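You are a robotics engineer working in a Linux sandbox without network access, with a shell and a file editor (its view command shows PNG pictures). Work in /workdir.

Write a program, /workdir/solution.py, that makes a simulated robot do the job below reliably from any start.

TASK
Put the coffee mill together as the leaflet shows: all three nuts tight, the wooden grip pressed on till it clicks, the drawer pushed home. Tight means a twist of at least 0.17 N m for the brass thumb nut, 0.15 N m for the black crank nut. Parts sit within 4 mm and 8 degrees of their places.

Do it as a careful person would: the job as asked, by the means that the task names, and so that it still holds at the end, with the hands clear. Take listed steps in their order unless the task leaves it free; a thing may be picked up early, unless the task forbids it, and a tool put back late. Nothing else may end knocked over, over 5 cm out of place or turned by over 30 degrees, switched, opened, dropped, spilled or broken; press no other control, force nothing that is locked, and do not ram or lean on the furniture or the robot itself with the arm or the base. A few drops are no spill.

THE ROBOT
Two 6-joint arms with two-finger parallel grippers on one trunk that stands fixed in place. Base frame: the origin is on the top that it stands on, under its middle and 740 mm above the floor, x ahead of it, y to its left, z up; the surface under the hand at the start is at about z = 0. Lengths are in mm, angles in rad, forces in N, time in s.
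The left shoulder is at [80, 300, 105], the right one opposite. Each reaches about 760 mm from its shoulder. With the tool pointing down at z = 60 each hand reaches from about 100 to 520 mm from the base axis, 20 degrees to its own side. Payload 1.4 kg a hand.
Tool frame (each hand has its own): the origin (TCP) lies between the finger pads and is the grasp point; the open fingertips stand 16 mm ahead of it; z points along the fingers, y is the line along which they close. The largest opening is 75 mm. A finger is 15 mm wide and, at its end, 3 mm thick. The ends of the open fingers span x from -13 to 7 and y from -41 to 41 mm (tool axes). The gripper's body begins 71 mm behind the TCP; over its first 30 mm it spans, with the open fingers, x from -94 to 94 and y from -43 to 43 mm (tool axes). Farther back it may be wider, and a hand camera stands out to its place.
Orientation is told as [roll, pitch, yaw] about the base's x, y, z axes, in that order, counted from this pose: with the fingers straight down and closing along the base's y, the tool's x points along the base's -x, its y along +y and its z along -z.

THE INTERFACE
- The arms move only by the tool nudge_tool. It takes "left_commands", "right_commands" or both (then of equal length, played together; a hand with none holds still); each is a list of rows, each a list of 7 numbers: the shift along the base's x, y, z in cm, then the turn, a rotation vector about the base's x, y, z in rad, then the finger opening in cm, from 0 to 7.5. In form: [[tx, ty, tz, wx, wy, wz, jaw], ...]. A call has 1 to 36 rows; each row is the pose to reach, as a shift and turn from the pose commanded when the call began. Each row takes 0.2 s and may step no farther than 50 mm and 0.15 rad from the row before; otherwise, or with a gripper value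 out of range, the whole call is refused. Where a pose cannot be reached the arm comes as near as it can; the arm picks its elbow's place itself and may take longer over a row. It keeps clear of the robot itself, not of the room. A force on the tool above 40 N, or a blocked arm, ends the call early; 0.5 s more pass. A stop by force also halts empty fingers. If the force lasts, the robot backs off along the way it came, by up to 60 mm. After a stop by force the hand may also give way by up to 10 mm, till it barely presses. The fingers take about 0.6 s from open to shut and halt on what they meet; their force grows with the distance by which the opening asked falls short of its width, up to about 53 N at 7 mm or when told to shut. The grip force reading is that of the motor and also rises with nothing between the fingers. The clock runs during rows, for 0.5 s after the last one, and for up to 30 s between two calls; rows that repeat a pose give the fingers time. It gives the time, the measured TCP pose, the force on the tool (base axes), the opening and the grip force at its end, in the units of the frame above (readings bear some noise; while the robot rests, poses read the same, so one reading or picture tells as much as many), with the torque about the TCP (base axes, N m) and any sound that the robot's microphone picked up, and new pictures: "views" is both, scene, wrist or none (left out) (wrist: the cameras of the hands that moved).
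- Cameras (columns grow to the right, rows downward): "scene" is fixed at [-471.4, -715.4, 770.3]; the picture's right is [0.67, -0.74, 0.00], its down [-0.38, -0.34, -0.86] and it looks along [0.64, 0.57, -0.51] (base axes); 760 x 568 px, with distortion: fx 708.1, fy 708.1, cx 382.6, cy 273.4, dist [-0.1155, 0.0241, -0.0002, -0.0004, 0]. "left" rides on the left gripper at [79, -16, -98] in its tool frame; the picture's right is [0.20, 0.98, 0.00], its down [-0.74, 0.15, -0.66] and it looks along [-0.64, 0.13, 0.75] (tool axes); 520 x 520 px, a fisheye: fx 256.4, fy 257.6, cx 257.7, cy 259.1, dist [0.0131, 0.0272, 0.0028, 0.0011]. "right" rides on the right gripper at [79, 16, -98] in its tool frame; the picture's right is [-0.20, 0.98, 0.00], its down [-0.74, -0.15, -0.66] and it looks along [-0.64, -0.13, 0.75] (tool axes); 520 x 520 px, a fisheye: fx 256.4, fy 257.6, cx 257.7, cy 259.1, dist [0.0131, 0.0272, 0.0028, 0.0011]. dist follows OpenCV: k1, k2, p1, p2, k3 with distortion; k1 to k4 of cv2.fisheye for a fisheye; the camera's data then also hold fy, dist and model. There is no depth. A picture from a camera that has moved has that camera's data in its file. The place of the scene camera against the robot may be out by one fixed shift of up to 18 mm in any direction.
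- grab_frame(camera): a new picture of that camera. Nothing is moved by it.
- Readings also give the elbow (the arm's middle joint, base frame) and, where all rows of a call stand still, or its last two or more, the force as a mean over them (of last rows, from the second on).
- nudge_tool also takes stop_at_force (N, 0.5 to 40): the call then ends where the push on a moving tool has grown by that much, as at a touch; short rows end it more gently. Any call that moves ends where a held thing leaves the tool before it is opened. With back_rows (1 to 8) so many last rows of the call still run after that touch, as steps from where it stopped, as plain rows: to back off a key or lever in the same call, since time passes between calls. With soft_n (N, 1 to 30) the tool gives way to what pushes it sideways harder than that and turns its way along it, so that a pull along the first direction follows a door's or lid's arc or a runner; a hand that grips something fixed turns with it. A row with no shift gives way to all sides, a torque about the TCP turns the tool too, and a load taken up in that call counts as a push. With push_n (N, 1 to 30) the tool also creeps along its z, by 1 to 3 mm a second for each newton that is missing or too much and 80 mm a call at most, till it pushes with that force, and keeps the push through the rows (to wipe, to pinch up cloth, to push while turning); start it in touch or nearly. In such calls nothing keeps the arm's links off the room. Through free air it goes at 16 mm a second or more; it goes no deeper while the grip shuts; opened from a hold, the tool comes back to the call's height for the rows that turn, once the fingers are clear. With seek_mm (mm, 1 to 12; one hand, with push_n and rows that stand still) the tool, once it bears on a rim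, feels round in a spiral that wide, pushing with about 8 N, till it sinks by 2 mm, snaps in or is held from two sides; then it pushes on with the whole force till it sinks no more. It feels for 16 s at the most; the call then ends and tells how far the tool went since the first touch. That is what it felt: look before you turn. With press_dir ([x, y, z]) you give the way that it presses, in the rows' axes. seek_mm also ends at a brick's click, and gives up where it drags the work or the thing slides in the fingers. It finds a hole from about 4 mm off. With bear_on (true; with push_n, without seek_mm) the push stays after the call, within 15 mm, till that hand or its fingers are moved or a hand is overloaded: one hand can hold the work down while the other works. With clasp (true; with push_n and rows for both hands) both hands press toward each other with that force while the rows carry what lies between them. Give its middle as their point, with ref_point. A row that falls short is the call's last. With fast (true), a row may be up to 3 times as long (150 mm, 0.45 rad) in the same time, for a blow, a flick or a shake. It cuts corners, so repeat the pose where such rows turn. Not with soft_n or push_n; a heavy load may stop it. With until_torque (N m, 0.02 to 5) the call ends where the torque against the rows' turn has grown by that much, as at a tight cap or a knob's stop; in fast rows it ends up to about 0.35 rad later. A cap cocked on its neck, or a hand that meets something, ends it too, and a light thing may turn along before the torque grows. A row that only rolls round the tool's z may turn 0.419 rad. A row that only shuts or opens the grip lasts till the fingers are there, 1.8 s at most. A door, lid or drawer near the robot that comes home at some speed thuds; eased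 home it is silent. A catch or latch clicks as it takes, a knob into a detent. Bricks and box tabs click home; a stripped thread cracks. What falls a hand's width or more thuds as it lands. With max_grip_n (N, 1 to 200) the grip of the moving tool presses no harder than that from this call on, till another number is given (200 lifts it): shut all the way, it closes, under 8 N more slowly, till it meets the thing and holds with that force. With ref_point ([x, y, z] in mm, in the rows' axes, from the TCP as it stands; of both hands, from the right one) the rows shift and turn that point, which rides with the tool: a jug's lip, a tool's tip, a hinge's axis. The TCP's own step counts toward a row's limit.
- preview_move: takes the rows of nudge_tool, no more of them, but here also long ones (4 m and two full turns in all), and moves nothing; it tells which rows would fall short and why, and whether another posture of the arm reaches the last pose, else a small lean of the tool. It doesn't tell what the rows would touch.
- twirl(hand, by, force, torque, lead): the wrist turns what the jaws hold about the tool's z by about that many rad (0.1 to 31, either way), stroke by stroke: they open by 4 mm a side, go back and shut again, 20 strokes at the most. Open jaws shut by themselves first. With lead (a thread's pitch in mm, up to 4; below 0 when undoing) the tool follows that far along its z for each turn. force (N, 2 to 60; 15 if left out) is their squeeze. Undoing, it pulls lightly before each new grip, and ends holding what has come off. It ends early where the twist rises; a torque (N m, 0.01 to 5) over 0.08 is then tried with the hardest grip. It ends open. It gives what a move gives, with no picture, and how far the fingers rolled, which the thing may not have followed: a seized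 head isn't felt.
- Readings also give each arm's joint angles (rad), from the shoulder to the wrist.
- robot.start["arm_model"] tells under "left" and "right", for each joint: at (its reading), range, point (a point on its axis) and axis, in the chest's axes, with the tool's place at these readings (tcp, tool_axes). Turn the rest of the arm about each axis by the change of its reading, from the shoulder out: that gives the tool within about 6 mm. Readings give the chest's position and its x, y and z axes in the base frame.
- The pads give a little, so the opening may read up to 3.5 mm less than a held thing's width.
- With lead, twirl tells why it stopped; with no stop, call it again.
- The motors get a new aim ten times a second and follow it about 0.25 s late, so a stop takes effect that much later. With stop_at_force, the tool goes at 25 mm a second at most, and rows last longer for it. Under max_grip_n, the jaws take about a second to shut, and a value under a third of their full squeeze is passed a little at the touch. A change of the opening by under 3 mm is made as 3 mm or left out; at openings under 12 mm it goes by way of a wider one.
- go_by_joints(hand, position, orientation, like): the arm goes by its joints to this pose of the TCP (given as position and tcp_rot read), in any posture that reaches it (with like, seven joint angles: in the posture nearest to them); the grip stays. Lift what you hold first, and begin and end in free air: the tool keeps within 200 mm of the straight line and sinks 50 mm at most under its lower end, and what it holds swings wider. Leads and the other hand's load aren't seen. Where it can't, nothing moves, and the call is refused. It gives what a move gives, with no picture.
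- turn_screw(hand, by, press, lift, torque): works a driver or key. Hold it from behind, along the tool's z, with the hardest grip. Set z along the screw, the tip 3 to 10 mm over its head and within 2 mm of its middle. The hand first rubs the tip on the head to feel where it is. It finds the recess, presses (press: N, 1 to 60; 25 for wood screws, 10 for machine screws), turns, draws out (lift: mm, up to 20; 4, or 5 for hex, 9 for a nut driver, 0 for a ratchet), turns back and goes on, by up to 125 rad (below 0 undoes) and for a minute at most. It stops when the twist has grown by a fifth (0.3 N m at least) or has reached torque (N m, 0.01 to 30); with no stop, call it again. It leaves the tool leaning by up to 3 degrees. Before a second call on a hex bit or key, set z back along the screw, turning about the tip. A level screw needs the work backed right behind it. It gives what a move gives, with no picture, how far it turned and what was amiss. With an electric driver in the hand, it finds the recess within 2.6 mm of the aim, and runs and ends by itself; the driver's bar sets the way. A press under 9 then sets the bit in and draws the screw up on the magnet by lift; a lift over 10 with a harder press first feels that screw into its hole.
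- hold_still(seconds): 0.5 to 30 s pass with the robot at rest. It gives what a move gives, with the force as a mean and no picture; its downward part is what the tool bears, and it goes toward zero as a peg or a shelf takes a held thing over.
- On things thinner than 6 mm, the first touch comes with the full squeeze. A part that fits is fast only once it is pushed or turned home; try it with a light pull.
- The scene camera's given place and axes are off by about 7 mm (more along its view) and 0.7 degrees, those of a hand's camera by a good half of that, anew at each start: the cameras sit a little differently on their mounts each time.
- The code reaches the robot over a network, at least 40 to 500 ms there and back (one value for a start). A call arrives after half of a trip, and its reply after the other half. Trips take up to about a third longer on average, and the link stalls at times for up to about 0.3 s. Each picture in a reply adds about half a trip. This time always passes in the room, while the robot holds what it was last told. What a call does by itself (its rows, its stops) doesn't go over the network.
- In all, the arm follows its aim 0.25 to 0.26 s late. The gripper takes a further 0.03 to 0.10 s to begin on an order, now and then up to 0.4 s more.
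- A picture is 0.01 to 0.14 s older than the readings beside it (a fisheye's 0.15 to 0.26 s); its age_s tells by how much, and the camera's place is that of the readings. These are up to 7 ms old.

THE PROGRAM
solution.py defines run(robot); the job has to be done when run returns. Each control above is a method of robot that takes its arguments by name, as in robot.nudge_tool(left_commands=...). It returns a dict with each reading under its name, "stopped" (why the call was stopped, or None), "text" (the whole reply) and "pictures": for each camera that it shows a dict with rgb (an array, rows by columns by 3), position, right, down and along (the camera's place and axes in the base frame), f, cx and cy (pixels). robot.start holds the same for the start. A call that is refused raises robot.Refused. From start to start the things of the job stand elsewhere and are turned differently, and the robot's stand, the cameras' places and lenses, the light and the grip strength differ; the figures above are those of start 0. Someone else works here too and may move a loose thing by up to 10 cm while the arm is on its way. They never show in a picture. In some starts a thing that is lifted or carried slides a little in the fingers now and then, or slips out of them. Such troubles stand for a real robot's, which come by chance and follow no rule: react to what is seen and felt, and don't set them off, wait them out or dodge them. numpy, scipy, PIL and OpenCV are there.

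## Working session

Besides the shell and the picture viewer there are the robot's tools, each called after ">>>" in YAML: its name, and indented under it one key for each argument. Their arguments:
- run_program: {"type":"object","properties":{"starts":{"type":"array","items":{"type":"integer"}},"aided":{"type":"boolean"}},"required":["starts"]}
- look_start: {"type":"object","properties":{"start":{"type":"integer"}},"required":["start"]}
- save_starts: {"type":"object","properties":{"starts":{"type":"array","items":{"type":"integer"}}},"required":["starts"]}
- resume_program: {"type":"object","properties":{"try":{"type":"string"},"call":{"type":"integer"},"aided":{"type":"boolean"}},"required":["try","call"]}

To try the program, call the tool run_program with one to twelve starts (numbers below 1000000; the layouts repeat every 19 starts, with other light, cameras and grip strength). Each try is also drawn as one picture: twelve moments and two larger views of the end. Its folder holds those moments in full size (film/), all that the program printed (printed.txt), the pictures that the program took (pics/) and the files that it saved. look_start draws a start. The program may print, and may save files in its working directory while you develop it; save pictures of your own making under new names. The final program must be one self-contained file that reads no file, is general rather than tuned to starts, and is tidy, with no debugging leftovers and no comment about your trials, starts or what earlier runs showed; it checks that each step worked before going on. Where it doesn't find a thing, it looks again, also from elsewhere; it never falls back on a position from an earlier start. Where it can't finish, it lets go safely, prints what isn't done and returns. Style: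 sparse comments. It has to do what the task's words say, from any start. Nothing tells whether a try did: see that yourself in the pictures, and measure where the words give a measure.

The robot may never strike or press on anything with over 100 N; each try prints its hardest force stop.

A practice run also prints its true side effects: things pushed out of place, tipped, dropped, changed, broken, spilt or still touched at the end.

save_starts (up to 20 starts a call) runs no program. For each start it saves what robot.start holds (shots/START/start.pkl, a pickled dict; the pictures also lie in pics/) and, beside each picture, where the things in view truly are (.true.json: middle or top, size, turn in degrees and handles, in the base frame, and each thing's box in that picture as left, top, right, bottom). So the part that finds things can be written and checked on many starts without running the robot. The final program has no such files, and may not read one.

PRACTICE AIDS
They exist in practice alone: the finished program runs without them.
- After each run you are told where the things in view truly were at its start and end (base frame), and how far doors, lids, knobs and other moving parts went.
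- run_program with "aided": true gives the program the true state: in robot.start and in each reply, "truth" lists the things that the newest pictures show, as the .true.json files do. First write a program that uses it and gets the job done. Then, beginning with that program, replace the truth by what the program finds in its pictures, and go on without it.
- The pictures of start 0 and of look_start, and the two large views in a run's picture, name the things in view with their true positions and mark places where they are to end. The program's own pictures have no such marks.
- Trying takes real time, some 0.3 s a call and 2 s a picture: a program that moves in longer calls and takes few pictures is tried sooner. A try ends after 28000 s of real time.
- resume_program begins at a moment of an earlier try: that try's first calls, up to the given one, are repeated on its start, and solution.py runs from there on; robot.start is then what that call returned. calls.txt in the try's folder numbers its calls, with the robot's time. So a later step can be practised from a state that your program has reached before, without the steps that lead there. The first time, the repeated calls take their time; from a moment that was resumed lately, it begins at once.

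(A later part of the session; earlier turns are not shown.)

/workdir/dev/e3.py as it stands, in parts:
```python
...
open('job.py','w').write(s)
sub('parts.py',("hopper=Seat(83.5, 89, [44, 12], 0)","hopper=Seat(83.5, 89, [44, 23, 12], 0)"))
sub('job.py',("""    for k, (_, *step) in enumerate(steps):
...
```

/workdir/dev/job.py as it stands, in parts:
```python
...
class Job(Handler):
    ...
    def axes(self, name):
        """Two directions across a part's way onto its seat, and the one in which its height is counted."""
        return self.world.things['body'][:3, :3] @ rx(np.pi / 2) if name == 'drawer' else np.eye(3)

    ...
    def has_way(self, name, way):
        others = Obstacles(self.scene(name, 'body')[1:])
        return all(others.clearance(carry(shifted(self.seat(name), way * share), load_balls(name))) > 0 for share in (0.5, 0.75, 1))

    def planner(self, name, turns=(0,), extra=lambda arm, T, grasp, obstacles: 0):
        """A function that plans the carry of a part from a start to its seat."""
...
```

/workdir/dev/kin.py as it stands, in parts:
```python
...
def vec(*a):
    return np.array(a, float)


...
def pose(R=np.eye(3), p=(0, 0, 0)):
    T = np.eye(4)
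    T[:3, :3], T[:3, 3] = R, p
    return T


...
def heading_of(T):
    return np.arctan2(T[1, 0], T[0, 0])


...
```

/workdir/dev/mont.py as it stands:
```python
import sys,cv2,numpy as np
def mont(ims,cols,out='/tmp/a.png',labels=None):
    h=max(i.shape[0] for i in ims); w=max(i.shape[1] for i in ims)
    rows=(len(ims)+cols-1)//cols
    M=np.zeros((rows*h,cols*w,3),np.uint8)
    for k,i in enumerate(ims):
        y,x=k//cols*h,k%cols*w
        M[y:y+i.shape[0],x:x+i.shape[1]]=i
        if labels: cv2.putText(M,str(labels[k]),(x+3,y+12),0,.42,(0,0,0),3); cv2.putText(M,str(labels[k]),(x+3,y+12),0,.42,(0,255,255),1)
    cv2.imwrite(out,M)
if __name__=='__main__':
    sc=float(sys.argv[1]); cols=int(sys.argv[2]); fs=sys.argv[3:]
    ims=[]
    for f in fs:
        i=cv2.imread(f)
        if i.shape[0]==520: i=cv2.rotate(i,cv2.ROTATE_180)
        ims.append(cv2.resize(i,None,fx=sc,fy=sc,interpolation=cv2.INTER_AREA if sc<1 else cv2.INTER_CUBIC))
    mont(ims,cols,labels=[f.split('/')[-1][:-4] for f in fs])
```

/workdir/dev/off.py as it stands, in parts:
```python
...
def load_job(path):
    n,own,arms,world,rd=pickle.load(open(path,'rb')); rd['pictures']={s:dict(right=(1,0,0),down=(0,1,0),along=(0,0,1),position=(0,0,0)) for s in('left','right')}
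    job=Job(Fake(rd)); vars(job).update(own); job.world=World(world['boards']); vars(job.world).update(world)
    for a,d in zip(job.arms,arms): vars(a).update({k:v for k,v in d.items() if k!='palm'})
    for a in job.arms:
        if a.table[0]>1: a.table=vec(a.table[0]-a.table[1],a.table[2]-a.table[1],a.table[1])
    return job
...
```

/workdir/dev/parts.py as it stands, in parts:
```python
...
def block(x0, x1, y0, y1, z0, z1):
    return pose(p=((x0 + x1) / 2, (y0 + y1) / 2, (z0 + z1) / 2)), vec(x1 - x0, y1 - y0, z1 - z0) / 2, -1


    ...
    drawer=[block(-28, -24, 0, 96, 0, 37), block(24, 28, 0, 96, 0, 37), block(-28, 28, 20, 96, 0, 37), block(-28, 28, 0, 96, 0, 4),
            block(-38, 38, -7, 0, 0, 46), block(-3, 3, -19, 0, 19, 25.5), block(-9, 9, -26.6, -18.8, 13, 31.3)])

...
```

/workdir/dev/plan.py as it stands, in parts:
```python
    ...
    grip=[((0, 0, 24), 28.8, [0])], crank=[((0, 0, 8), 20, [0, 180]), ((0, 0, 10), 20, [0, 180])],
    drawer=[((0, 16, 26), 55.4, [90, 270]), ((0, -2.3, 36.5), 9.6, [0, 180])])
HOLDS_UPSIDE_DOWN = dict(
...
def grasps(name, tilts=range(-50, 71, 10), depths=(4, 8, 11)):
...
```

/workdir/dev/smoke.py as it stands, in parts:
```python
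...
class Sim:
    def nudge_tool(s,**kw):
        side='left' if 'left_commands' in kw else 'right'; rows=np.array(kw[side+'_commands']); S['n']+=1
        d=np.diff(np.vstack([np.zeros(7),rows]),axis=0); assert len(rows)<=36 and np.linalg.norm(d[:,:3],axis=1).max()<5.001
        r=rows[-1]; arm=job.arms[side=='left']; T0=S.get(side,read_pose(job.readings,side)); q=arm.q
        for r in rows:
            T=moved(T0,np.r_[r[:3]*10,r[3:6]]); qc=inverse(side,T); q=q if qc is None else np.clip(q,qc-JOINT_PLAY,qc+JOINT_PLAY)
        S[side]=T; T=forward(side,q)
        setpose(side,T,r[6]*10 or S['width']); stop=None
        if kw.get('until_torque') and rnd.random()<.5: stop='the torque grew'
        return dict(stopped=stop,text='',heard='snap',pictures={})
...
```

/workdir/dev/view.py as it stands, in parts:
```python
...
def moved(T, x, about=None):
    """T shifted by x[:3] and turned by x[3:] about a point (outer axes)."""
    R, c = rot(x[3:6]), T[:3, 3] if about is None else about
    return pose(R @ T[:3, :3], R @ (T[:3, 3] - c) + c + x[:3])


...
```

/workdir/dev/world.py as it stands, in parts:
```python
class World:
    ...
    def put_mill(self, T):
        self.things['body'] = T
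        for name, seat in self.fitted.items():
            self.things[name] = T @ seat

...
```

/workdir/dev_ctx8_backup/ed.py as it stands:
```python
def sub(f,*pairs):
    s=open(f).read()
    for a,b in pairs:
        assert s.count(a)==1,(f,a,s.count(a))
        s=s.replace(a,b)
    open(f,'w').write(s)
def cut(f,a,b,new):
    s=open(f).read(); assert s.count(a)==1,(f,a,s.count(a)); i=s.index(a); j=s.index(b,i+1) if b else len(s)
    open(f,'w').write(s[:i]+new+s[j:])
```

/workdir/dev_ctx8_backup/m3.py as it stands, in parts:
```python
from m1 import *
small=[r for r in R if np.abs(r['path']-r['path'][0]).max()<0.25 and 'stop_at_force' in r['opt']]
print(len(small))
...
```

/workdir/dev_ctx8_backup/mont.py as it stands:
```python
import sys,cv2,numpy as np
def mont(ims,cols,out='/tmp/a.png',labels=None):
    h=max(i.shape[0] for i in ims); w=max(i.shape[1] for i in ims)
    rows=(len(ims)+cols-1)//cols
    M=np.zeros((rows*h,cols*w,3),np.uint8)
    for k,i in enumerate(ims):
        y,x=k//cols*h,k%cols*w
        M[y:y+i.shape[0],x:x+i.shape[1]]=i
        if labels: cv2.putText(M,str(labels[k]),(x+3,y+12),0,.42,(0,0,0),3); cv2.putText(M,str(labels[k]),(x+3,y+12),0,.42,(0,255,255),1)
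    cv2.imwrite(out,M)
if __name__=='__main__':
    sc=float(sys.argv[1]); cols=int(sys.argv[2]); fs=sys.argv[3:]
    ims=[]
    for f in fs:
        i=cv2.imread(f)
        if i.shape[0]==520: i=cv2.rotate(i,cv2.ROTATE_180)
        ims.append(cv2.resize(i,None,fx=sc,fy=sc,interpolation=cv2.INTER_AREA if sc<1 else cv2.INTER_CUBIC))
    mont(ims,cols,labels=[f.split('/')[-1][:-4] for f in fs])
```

```bash
cd /workdir/dev; R=../runs/042_start86; ./lg $R 150 687 745 | grep -v "HELD" | cut -c1-125 | head -34; python mont.py 0.75 4 $R/o0670_obs_grip.png $R/o0671_obs_grip.png $R/o0675_obs_grip.png $R/o0678_obs_grip.png
```

```text
[687] cross 0.37 [-0.6 -0.08 0.86][-0.1 0.2 0.1] 1.05
[687] at [-2.3 1.79 16.02] 2.21 [-1.10 -1.60 -0.30] [([360 41 192] [172 212] -10 6)]
[688] peck 17 [ 1.12 -2.34] [ 1.31 -2. 18.85] None
[690] cross 0.45 [-1.75 -0.22 1.46][ 0.3 -8.9 -0.6] 2.21
[690] at [ 2.63 -1.85 20.11] 8.30 [0.30 1 5.40] [([363 38 195] [175 215] -11 7)]
[691] peck 17 [ 0.33 -0.27] [-0.05 2.54 18.57] None
[692] at [ 1.64 2.6 15.19] 2.72 [0.80 2.30 4.30] [([362 45 192] [173 212] -12 6)]
[695] check grip 0.16 [-0.7 -0.16 -1.54] 6.50 [([364 48 188] [165 211] -10 24)]
[697] check grip 0.17 [0.5 1.69 4.7 ] 3.11 [([364 48 188] [165 211] -10 24)]
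[699] check grip 0.09 [ 1.09 -0.34 1.37] 3.25 [([364 48 188] [165 211] -10 24)]
[699] guesses grip [1.63 1.56 1.13][ 46.8 -116.5 -119.6]
[699] TROUBLE the wooden grip does not sit in its place
[699] ---- checkpoint trouble
[702] guesses crank [ 0.08 -0.22 -0.23][-15.3 -16.8 -17.5]
[704] guesses crank [3.55 3.51 2.48][28.2 1.1 -0.5]
[705] locate grip [(0.61 1 25) (0.61 1 26) (0.61 1 25) (0.18 -0.10 2)]
[705] plan grip left 3.29 53.70 29.92 [-2.17 0. 27.36]
[709] gripped grip 26.70 28.80 [ 0.7 -1.09 -1.47][-0.6 0.2 0.1]
[709] in hand [1.18 0.54 0.34][-1. 2.3 0.6] 0.20
[711] at mill 0.68
[712] watch right [-146.54 -158.75 -0.76] [ 0.81 -0.45 -0.38]
[712] cross 0.39 [-1.06 0.15 1.3 ][-0.1 0.5 0.1] 1.68
[713] peck 17 [0. 0.] [ 2.42 -2.03 16.63] None
[714] at [ 2.34 -3.16 17.73] 1.80 [3 -1.50 2.70] [([367 36 195] [176 214] 36 3)]
[715] peck 17 [-1.17 1.58] [ 1.65 1.67 15.44] None
[716] sink 15.44 14.43 None
[717] at [ 1.96 -0.03 14.71] 2.11 [-0.10 -0.90 1] [([366 40 192] [173 211] 33 3)]
[718] peck 17 [-1.17 1.58] [ 2.04 -0.6 17.07] None
[720] cross 0.31 [ 0.7 -0.21 -1.25][ 0.2 0.1 -0.2] -1.44
[720] at [-0.35 3.83 17.43] 2.80 [2.60 -0.50 2.30] [([367 40 194] [175 213] 34 4)]
[721] peck 17 [-0.39 -0.34] [ 0.59 -1.58 16.44] None
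[722] sink 16.44 16.04 None
[723] at [-0.09 -0.42 15.99] 1.09 [-1.50 0.70 1.70] [([370 34 193] [174 211] 31 2)]
[724] peck 17 [-1.52 0.14] [ 1.7 -1.55 17.5 ] None
```

View /tmp/a.png

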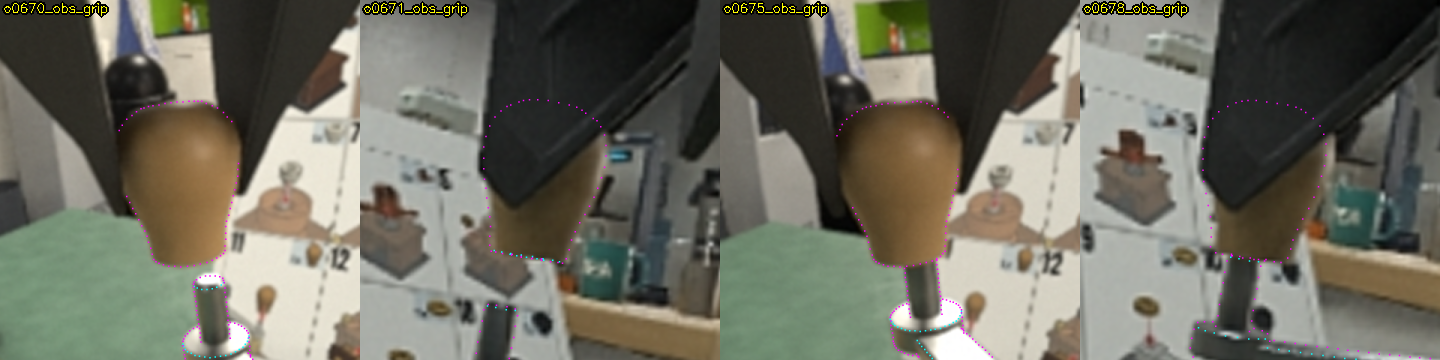

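```bash
cd /workdir/dev; ./lg ../runs/042_start83 140 432 445 | grep -v "^ \|~~" | cut -c1-140 | head -12; ./lg ../runs/042_start83 160 | grep -B7 "TROUBLE" | grep -v "checkp" | cut -c1-150; echo; ./lg ../runs/042_start88 160 | grep -B5 -m2 "TROUBLE" | grep -v "checkp" | cut -c1-150; echo;  ./lg ../runs/042_start81 160 | grep -B4 -m2 "TROUBLE" | grep -v "checkp" | cut -c1-150
```

```text
[432] check washer 0.49 [-0.05 0.1 -1.19] 3.20 [([310 169 164] [161 167] -33 5)]
[432] ===== 10 crank nut
[432] ---- checkpoint step10
[434] locate cap [(0.68 3.10 2) (0.68 3.10 2) (0.56 2.80 41) (0.50 2.40 44)]
[434] plan cap right 6.55 47.84 50 [-2.85 0. 18.13]
[440] gripped cap 26.20 28 [1.26 1.15 0.06][ 0.6 -0.3 -0.2]
[440] in hand [ 1.73 1.45 -0.74][-3. -9.1 3.6] -0.19
[442] at mill 0.66
[442] Traceback (most recent call last):
TypeError: 'NoneType' object is not subscriptable

[442] ---- checkpoint crash
[315] locate bush [(0.49 2.50 89) (0.49 2.50 89) (0.49 2.40 89) (0.49 2.40 89)]
[315] shift bush 89.95 -> left [165. -48.07 0. ] -45 4.74 44.95 38 7
[321] gripped bush 22.10 23.90 [-1.23 -1.49 -1.14][-0. -0.3 -0.3]
[321] in hand [-0.09 0.9 0.55][-1.1 0.4 -2.5] -0.01
[325] put down bush [ 0.33 -0.1 1.68][0. 0.3 0.1] 6.57
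[330] locate bush [(0.74 4.10 1) (0.75 3.90 8) (0.34 1.30 177) (0.29 0.70 61)]
[330] plan bush left 5.16 29.12 30 [ 4.2 0. 24.28]
[332] TROUBLE the bush is no longer where it was seen
[336] guesses spindle [1.82 1.81 1.74][98.6 96.2 80.6]
[336] spindle top [ 1.41 -2.65] [([310 169 118] [62 173] -146 0) ([310 170 49] [0 97] -90 0)]
[338] locate bush [(0.69 3.80 0) (0.70 3.60 1) (0.40 1.60 60) (0.39 1.50 60)]
[338] plan bush left 5.09 29.25 30 [ 4.2 0. 24.28]
[340] TROUBLE the bush is no longer where it was seen

[580] pushed 8 [-5.67 0.1 -4.18][-0. 1.8 0.9] [-15.50 -5.50 0.30] None
[581] pushed 10 [-3.56 0.11 -3.78][-0.3 1.6 0.9] [-14.80 -5.60 0.30] None
[582] pushed 12 [-3.45 -0.28 -3.55][-0.4 1.6 0.8] [-14.60 0.50 1.90] None
[583] pushed 14 [3.36 4.05 1.63][ 1.3 -0.1 -0.2] [-12.70 1.50 -0.60] None
[589] locate drawer [(0.61 7 0) (0.61 7 0) (0.61 6.90 0) (0.47 4.50 0)]
[589] TROUBLE no hand can bring the drawer to its place
[593] locate drawer [(0.63 8.50 0) (0.63 7.60 0) (0.63 7.60 0) (0.47 4.70 0)]
[593] TROUBLE no hand can bring the drawer to its place

[464] put down crank [-0.75 -2.98 3.37][-0.4 0.2 -0.2] 3.95
[467] locate crank [(0.61 5.10 0) (0.60 4.90 0) (0.32 1.40 7) (0.02 -1.70 8)]
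[467] shift crank 0.75 -> right [180. -38.29 0. ] None 6.15 0 0 0.75
[471] gripped crank 0 20.04 [ 0.35 0.31 -0.27][-0. -0.3 0.1]
[471] TROUBLE the crank was missed
```

```bash
cd /workdir/dev; ./lg ../runs/042_start81 160 386 520 | grep "shift\|plan\|TROUBLE\|put down\|gripped" | cut -c1-130; ./lg ../runs/042_start88 160 | grep  "TROUBLE\|make room" | cut -c1-150 | head -5; R=../runs/042_start83; python mont.py 0.7 5 $R/o0332_obs_bush.png $R/o0436_obs_cap.png $R/o0440_obs_cap.png $R/o0442_obs_cap.png ../runs/042_start81/o0468_obs_crank.png; OBS=1 ./lg $R 200 332 332 | cut -c1-200
```

```text
[386] shift crank 0.64 -> right [180. -38.29 0. ] None 6.19 0 0 0.64
[390] gripped crank 10.90 20.18 [-0.15 0.13 -1.02][ 0.1 -0. -0.4]
[396] shift crank 0.88 -> right [180. -38.29 0. ] None 6.17 0 0 0.88
[400] gripped crank 10.90 20.16 [-0.86 0.24 -0.49][-0.2 0.3 0.1]
[404] put down crank [-0.81 -0.77 2.12][-0.2 0. 0.2] 1.67
[407] shift crank 0.93 -> right [165. -98.29 0. ] None 6.25 0 0 0.93
[412] gripped crank 11.20 20.42 [-0.3 1.45 -0.38][ 0.2 -0.3 -0.1]
[416] put down crank [-0.08 -1.74 0.93][-0.2 0.1 0. ] 3.84
[420] shift crank 1.01 -> right [180. -38.29 0. ] None 6.17 0 0 1.01
[424] gripped crank 11.10 20.15 [-0.76 0.41 -1.14][-0.1 0.4 -0. ]
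[428] put down crank [ 0.6 -1.2 1.98][-0.4 0.1 -0.1] 2.17
[431] shift crank 1.04 -> right [165. -98.29 0. ] None 6.20 0 0 1.04
[435] gripped crank 11.20 20.24 [-0.4 0.98 -2.18][-0. 0.1 0.1]
[439] put down crank [-0.71 -1.62 2.77][-0.4 0.1 -0.1] 3.96
[442] shift crank 0.80 -> right [180. -38.29 0. ] None 6.16 0 0 0.80
[446] gripped crank 10.90 20.10 [ 0.34 -0.14 -1.45][ 0. -0. -0.3]
[450] put down crank [-0.98 -2.24 1.27][-0.8 0.4 -0.1] 2.75
[454] shift crank 0.49 -> right [165. -98.29 0. ] None 6.19 0 0 0.49
[460] gripped crank 11.20 20.21 [ 1.14 -0.75 -0.26][-0.1 -0.1 -0.1]
[464] put down crank [-0.75 -2.98 3.37][-0.4 0.2 -0.2] 3.95
[467] shift crank 0.75 -> right [180. -38.29 0. ] None 6.15 0 0 0.75
[471] gripped crank 0 20.04 [ 0.35 0.31 -0.27][-0. -0.3 0.1]
[471] TROUBLE the crank was missed
[477] plan crank left 25.24 44.17 40 [ 4.27 -0. 16.86]
[482] gripped crank 19.30 20 [ 0.27 -1.31 0.76][-0.2 -0. 0.3]
[499] plan washer right 4.10 39.75 40 [-5.59 0. 11.07]
[503] gripped washer 19.90 21.50 [ 1.5 1.25 -0.35][-0. -0.4 0.3]
[515] plan cap right 6.48 37.71 40 [-2.52 0. 18.41]
[520] gripped cap 26.10 28 [ 1.4 -1.07 -0.25][-0.3 -0.2 -0.4]
[563] make room 12 42 [ 8.01 -0.87 0. ][0. 0. 5.4]
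[574] make room 12 42 [ 8.03 -0.6 0. ][0. 0. 5.4]
[589] TROUBLE no hand can bring the drawer to its place
[593] TROUBLE no hand can bring the drawer to its place
[596] TROUBLE no hand can bring the drawer to its place
[332] obs [-6.71 0.69 -3.1 ][ 0.4 0.6 -0.3] mill [0. 0. 0.] (bush [-5.54 1.42 0.02][0.1 0.3 0.1]) bus:9 boa:68
[332] TROUBLE the bush is no longer where it was seen
[332] ---- checkpoint trouble
```

View /tmp/a.png

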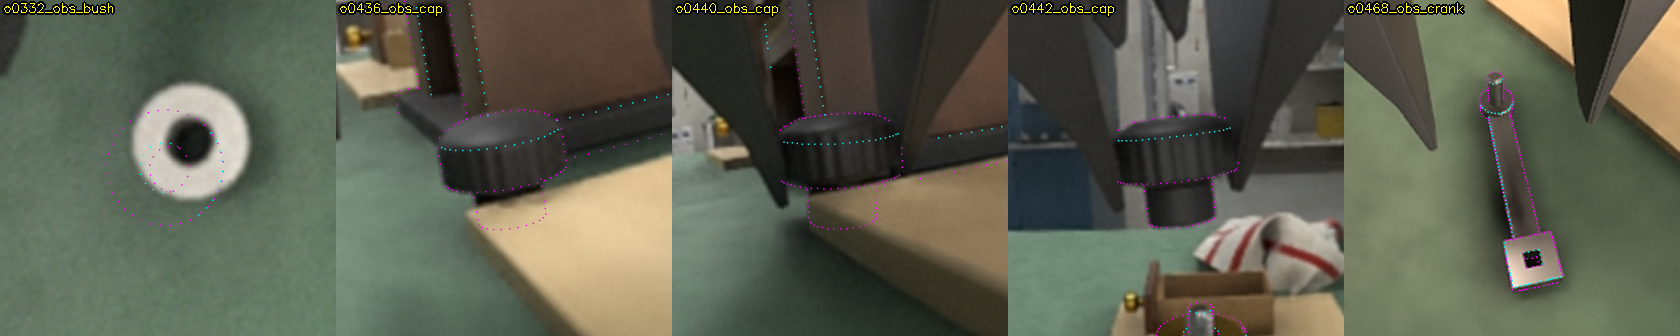

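```bash
cd /workdir/dev; ./lg ../runs/042_start85 160 612 684 | grep -v "^ \|checkp\|locate" | cut -c1-140 | head -36; ls ../runs/042_start85/film | tr '\n' ' '
```

```text
[614] turn crank -0.49
[614] ===== 13 drawer
[616] shift drawer 0.50 -> left [180. -79.95 8. ] -10 3.91 10.17 10 0
[620] gripped drawer 11.20 9.60 [ 0.27 0.36 -1.37][-0.1 -0.5 0.2]
[620] in hand [-0.87 0.28 -1.34][-0.4 -0.5 0. ] 0.77
[625] put down drawer [-0.12 0.52 0.27][ 0.2 -0.2 -0.1] 0.39
[631] plan drawer right 8.59 30.32 30 [-0. 11.54 36.13]
[633] TROUBLE the right hand was stopped: stop3: the force on the tool changed by as much as was asked; the commanded pose now lies on the r
[638] plan drawer right 8.50 31.36 30 [-0. 11.54 36.13]
[640] TROUBLE the right hand was stopped: stop3: the force on the tool changed by as much as was asked; the commanded pose now lies on the r
[645] plan drawer right 8.51 30.35 30 [-0. 11.54 36.13]
[647] TROUBLE the right hand was stopped: stop3: the force on the tool changed by as much as was asked; the commanded pose now lies on the r
[652] TROUBLE no hand can bring the drawer to its place
[654] make room 12 -42 [ 8.05 -0.23 0. ][ 0. 0. -5.4]
[654] push right 34.38 -0.28 12
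[657] at mill 0.48
[659] pushed 6 [-5.06 -0.31 -4.85][-0.1 2. 0.3] [-12.30 1.90 1.80] None
[660] pushed 8 [-2.87 0. -4.05][-0. 1.8 0.2] [-12.60 0.90 -0.70] None
[661] pushed 10 [-1.17 0.52 -3.26][0. 1.5 0.3] [-10.80 -0.30 -2.60] None
[663] TROUBLE there is no free way for the right arm
[668] make room 12 42 [ 8.04 -0.52 0. ][0. 0. 5.4]
[668] push right 22.92 -0.38 12
[670] at mill 0.61
[672] pushed 6 [-8.32 -1.1 -1.17][-0. 0.8 -0.6] [0 -3.70 0.10] stop9: the force on the tool changed by as much as was asked; the commanded p
[673] pushed 8 [-3.87 -3.71 -0.79][-0.1 0.5 -1. ] [-1.20 0.20 -0.70] stop3: the force on the tool changed by as much as was asked; the comma
[674] pushed 10 [ 5.85 -7.3 1.75][-1.3 -1. -1.6] [-13.70 -4.30 0.70] None
[680] plan drawer right 4.29 29.99 30 [-0. 11.54 36.13]
[682] TROUBLE the right hand was stopped: stop3: the force on the tool changed by as much as was asked; the commanded pose now lies on the r
00_0s.png 01_38s.png 02_133s.png 03_199s.png 04_325s.png 05_466s.png 06_735s.png 07_1018s.png 08_1257s.png 09_1472s.png 10_1826s.png 11_2127s.png 
```

```bash
cd /workdir/dev; R=../runs/042_start85; sed -n '632,633p;639,640p;681,682p' $R/trace.txt | sed "s/nudge_tool//; s/'stop_at_force'//; s/'views'//" | cut -c1-200; ls $R/o063[12]*png $R/o068[01]*png;  python mont.py 0.7 3 $R/film/11_2127s.png $R/o0632_obs_drawer.png
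```

```text
632  right (12, [-3.55, -4.78, -2.67, 0.23, -0.13, 1.04, 7.5]) {: 'wrist'} [184.3, -124.2, 78.6] [0.5, 2.2, 2.0] [-0.08, -0.02, -0.07] 74.9 None {}
633  right (3, [-0.15, 1.06, -2.02, -0.01, 0.01, -0.02, 6.94]) {: 'none', : 22} [181.2, -119.0, 72.3] [-1.4, -3.0, 6.0] [-0.01, 0.23, 0.02] 68.9 stopped in row 3 (right hand): the force on the tool ch
639  right (12, [-3.89, -4.66, -2.73, 0.24, -0.16, 1.03, 7.5]) {: 'wrist'} [182.4, -123.7, 80.5] [1.5, 0.9, 1.8] [-0.06, 0.01, -0.03] 74.9 None {}
640  right (3, [-0.07, 1.17, -2.05, -0.02, 0.01, -0.02, 6.94]) {: 'none', : 22} [180.6, -118.2, 72.9] [-1.9, -1.3, 0.9] [0.02, 0.08, -0.03] 68.9 stopped in row 3 (right hand): the force on the tool ch
681  right (17, [-3.33, -2.72, -3.02, 0.19, -0.2, 1.54, 7.5]) {: 'wrist'} [184.3, -123.2, 79.2] [0.9, 2.1, 1.2] [-0.06, 0.01, -0.06] 74.5 None {}
682  right (3, [-0.16, 1.09, -1.98, -0.02, 0.01, -0.01, 6.94]) {: 'none', : 22} [182.0, -117.4, 72.6] [-2.0, -1.9, 3.1] [0.02, -0.06, -0.08] 70.7 stopped in row 3 (right hand): the force on the tool c
../runs/042_start85/o0631_locate_drawer.png
../runs/042_start85/o0631_obs_crank.png
../runs/042_start85/o0632_obs_drawer.png
../runs/042_start85/o0680_locate_drawer.png
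../runs/042_start85/o0680_obs_crank.png
../runs/042_start85/o0681_obs_drawer.png
```

View /tmp/a.png

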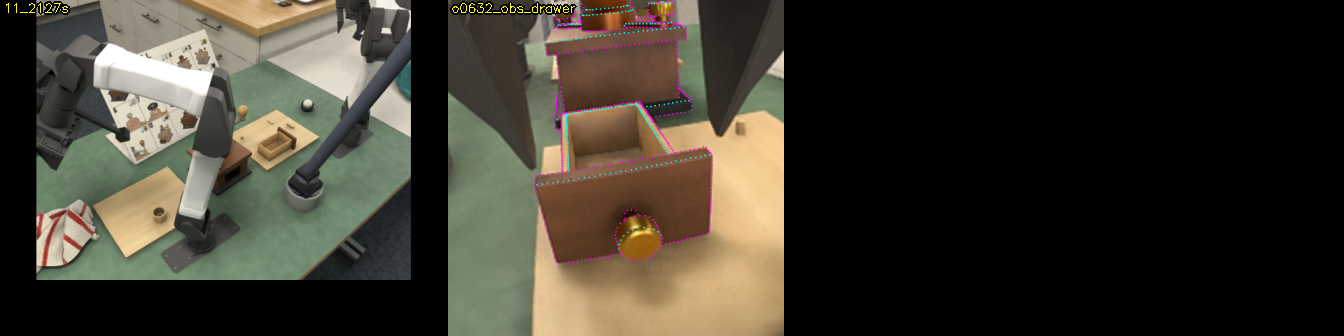

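```bash
cd /workdir/dev; cat > e12.py <<'E'
from ed import *
sub('parts.py',("block(-38, 38, -7, 0, 0, 46), block(-3, 3, -19, 0, 19, 25.5), block(-9, 9, -26.6, -18.8, 13, 31.3)])",
"block(-38, 38, -7, 0, 0, 46), block(-3, 3, -19, 0, 19, 25.5), block(-9, 9, -26.6, -18.8, 13, 31.3),\n            block(-38, -30, -7, 5, 30, 47), block(30, 38, -7, 5, 30, 47)])"))
sub('plan.py',("drawer=[((0, 16, 26), 55.4, [90, 270]), ","drawer=[((0, 16, 26), 55.4, [90, 270]), ((0, 22, 26), 55.4, [90, 270]), "))
E
python e12.py; grep -h "plan drawer" ../runs/04[02]*/log.txt | cut -c1-80 | tr '\n' ';'; cat > t38.py <<'E'
from off import *
job=load_job(sorted(glob.glob(sys.argv[1]+'/state_*step13.pkl'))[0]); w=job.world; mill=w.things['body']; print(mill[:3,3],np.degrees(heading_of(mill)),[b[0][:3,3] for b in w.bases],[T[:3,3] for T in w.boards])
print([(g.tilt,int(g.width),int(g.pose[1,3])) for g in grasps('drawer')][:0])
for dx,dy,a in [(0,0,0),(10,0,0),(20,0,0),(0,-10,0),(0,-20,0),(0,0,6),(0,0,12),(0,0,-6),(10,0,6),(20,0,12)]:
    w.put_mill(moved(mill,vec(dx,dy,0,0,0,np.radians(a)))); t=time.time(); way=job.has_way('drawer',job.axes('drawer')[:,2]*105); p=job.planner('drawer')(None)
    print((dx,dy,a),way,p and (p.arm.side,round(p.cost,1),p.grasp.tilt,p.grasp.width),'%.0fs'%(time.time()-t),end=' | ')
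E
./py t38.py ../runs/042_start88 > /tmp/a.txt & ./py t38.py ../runs/042_start85; wait; echo; cat /tmp/a.txt
```

```text
[771] plan drawer left 0.56 0.54 0.00 [-1.  -2.3 40.5];[723] plan drawer left 1.64 13.17 10.00 [-1.42 -2.3  40.31];[584] plan drawer left 2.40 9.96 10.00 [-0.55 -2.3  40.66];[566] plan drawer left 2.79 10.08 10.00 [-0.55 -2.3  40.66];[631] plan drawer right 8.59 30.32 30.00 [-0.   11.54 36.13];[638] plan drawer right 8.50 31.36 30.00 [-0.   11.54 36.13];[645] plan drawer right 8.51 30.35 30.00 [-0.   11.54 36.13];[680] plan drawer right 4.29 29.99 30.00 [-0.   11.54 36.13];[757] plan drawer left 1.86 1.22 0.00 [-1.  -2.3 40.5];[211.13 121.14   0.  ] -91.50515803496499 [array([  60.58, -301.65,   33.  ]), array([ 59.9 , 301.55,  33.56])] [array([ 229.92, -109.95,    0.  ]), array([227.95, 351.68,   0.  ])]
[]
(0, 0, 0) True None 0s | (10, 0, 0) True ('left', np.float64(1.3), 0, 9.6) 0s | (20, 0, 0) True ('left', np.float64(0.8), 0, 9.6) 0s | (0, -10, 0) True ('left', np.float64(3.0), 10, 9.6) 0s | (0, -20, 0) True None 0s | (0, 0, 6) True None 0s | (0, 0, 12) True ('right', np.float64(0.8), 10, 9.6) 0s | (0, 0, -6) True None 0s | (10, 0, 6) True ('right', np.float64(2.2), 10, 9.6) 0s | (20, 0, 12) True ('right', np.float64(0.8), 10, 9.6) 0s | 
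[267.38 175.1    0.  ] -96.21948829079524 [array([  70.78, -298.84,   40.22]), array([ 47.55, 298.93,  37.65])] [array([273.78, -58.6 ,   0.  ]), array([272.83, 402.73,   0.  ])]
[]
(0, 0, 0) False None 0s | (10, 0, 0) True ('left', np.float64(3.0), -20, 9.6) 0s | (20, 0, 0) True ('left', np.float64(2.0), -20, 9.6) 0s | (0, -10, 0) True None 0s | (0, -20, 0) True ('left', np.float64(3.5), -20, 9.6) 0s | (0, 0, 6) True None 0s | (0, 0, 12) True ('left', np.float64(1.7), -20, 9.6) 0s | (0, 0, -6) False None 0s | (10, 0, 6) True ('left', np.float64(2.2), -20, 9.6) 0s | (20, 0, 12) True ('left', np.float64(1.4), -10, 9.6) 0s | 
```

```bash
cd /workdir; ls; wc -l dev/{kin,cam,solids,view,parts,arm,calib,find,world,plan,survey,handle,job}.py
```

```text
dev
dev_ctx8_backup
pics
runs
shots
solution.py
start0
   122 dev/kin.py
    27 dev/cam.py
   147 dev/solids.py
   163 dev/view.py
   133 dev/parts.py
   342 dev/arm.py
   108 dev/calib.py
   213 dev/find.py
    87 dev/world.py
   174 dev/plan.py
   335 dev/survey.py
   174 dev/handle.py
   626 dev/job.py
  2651 total
```

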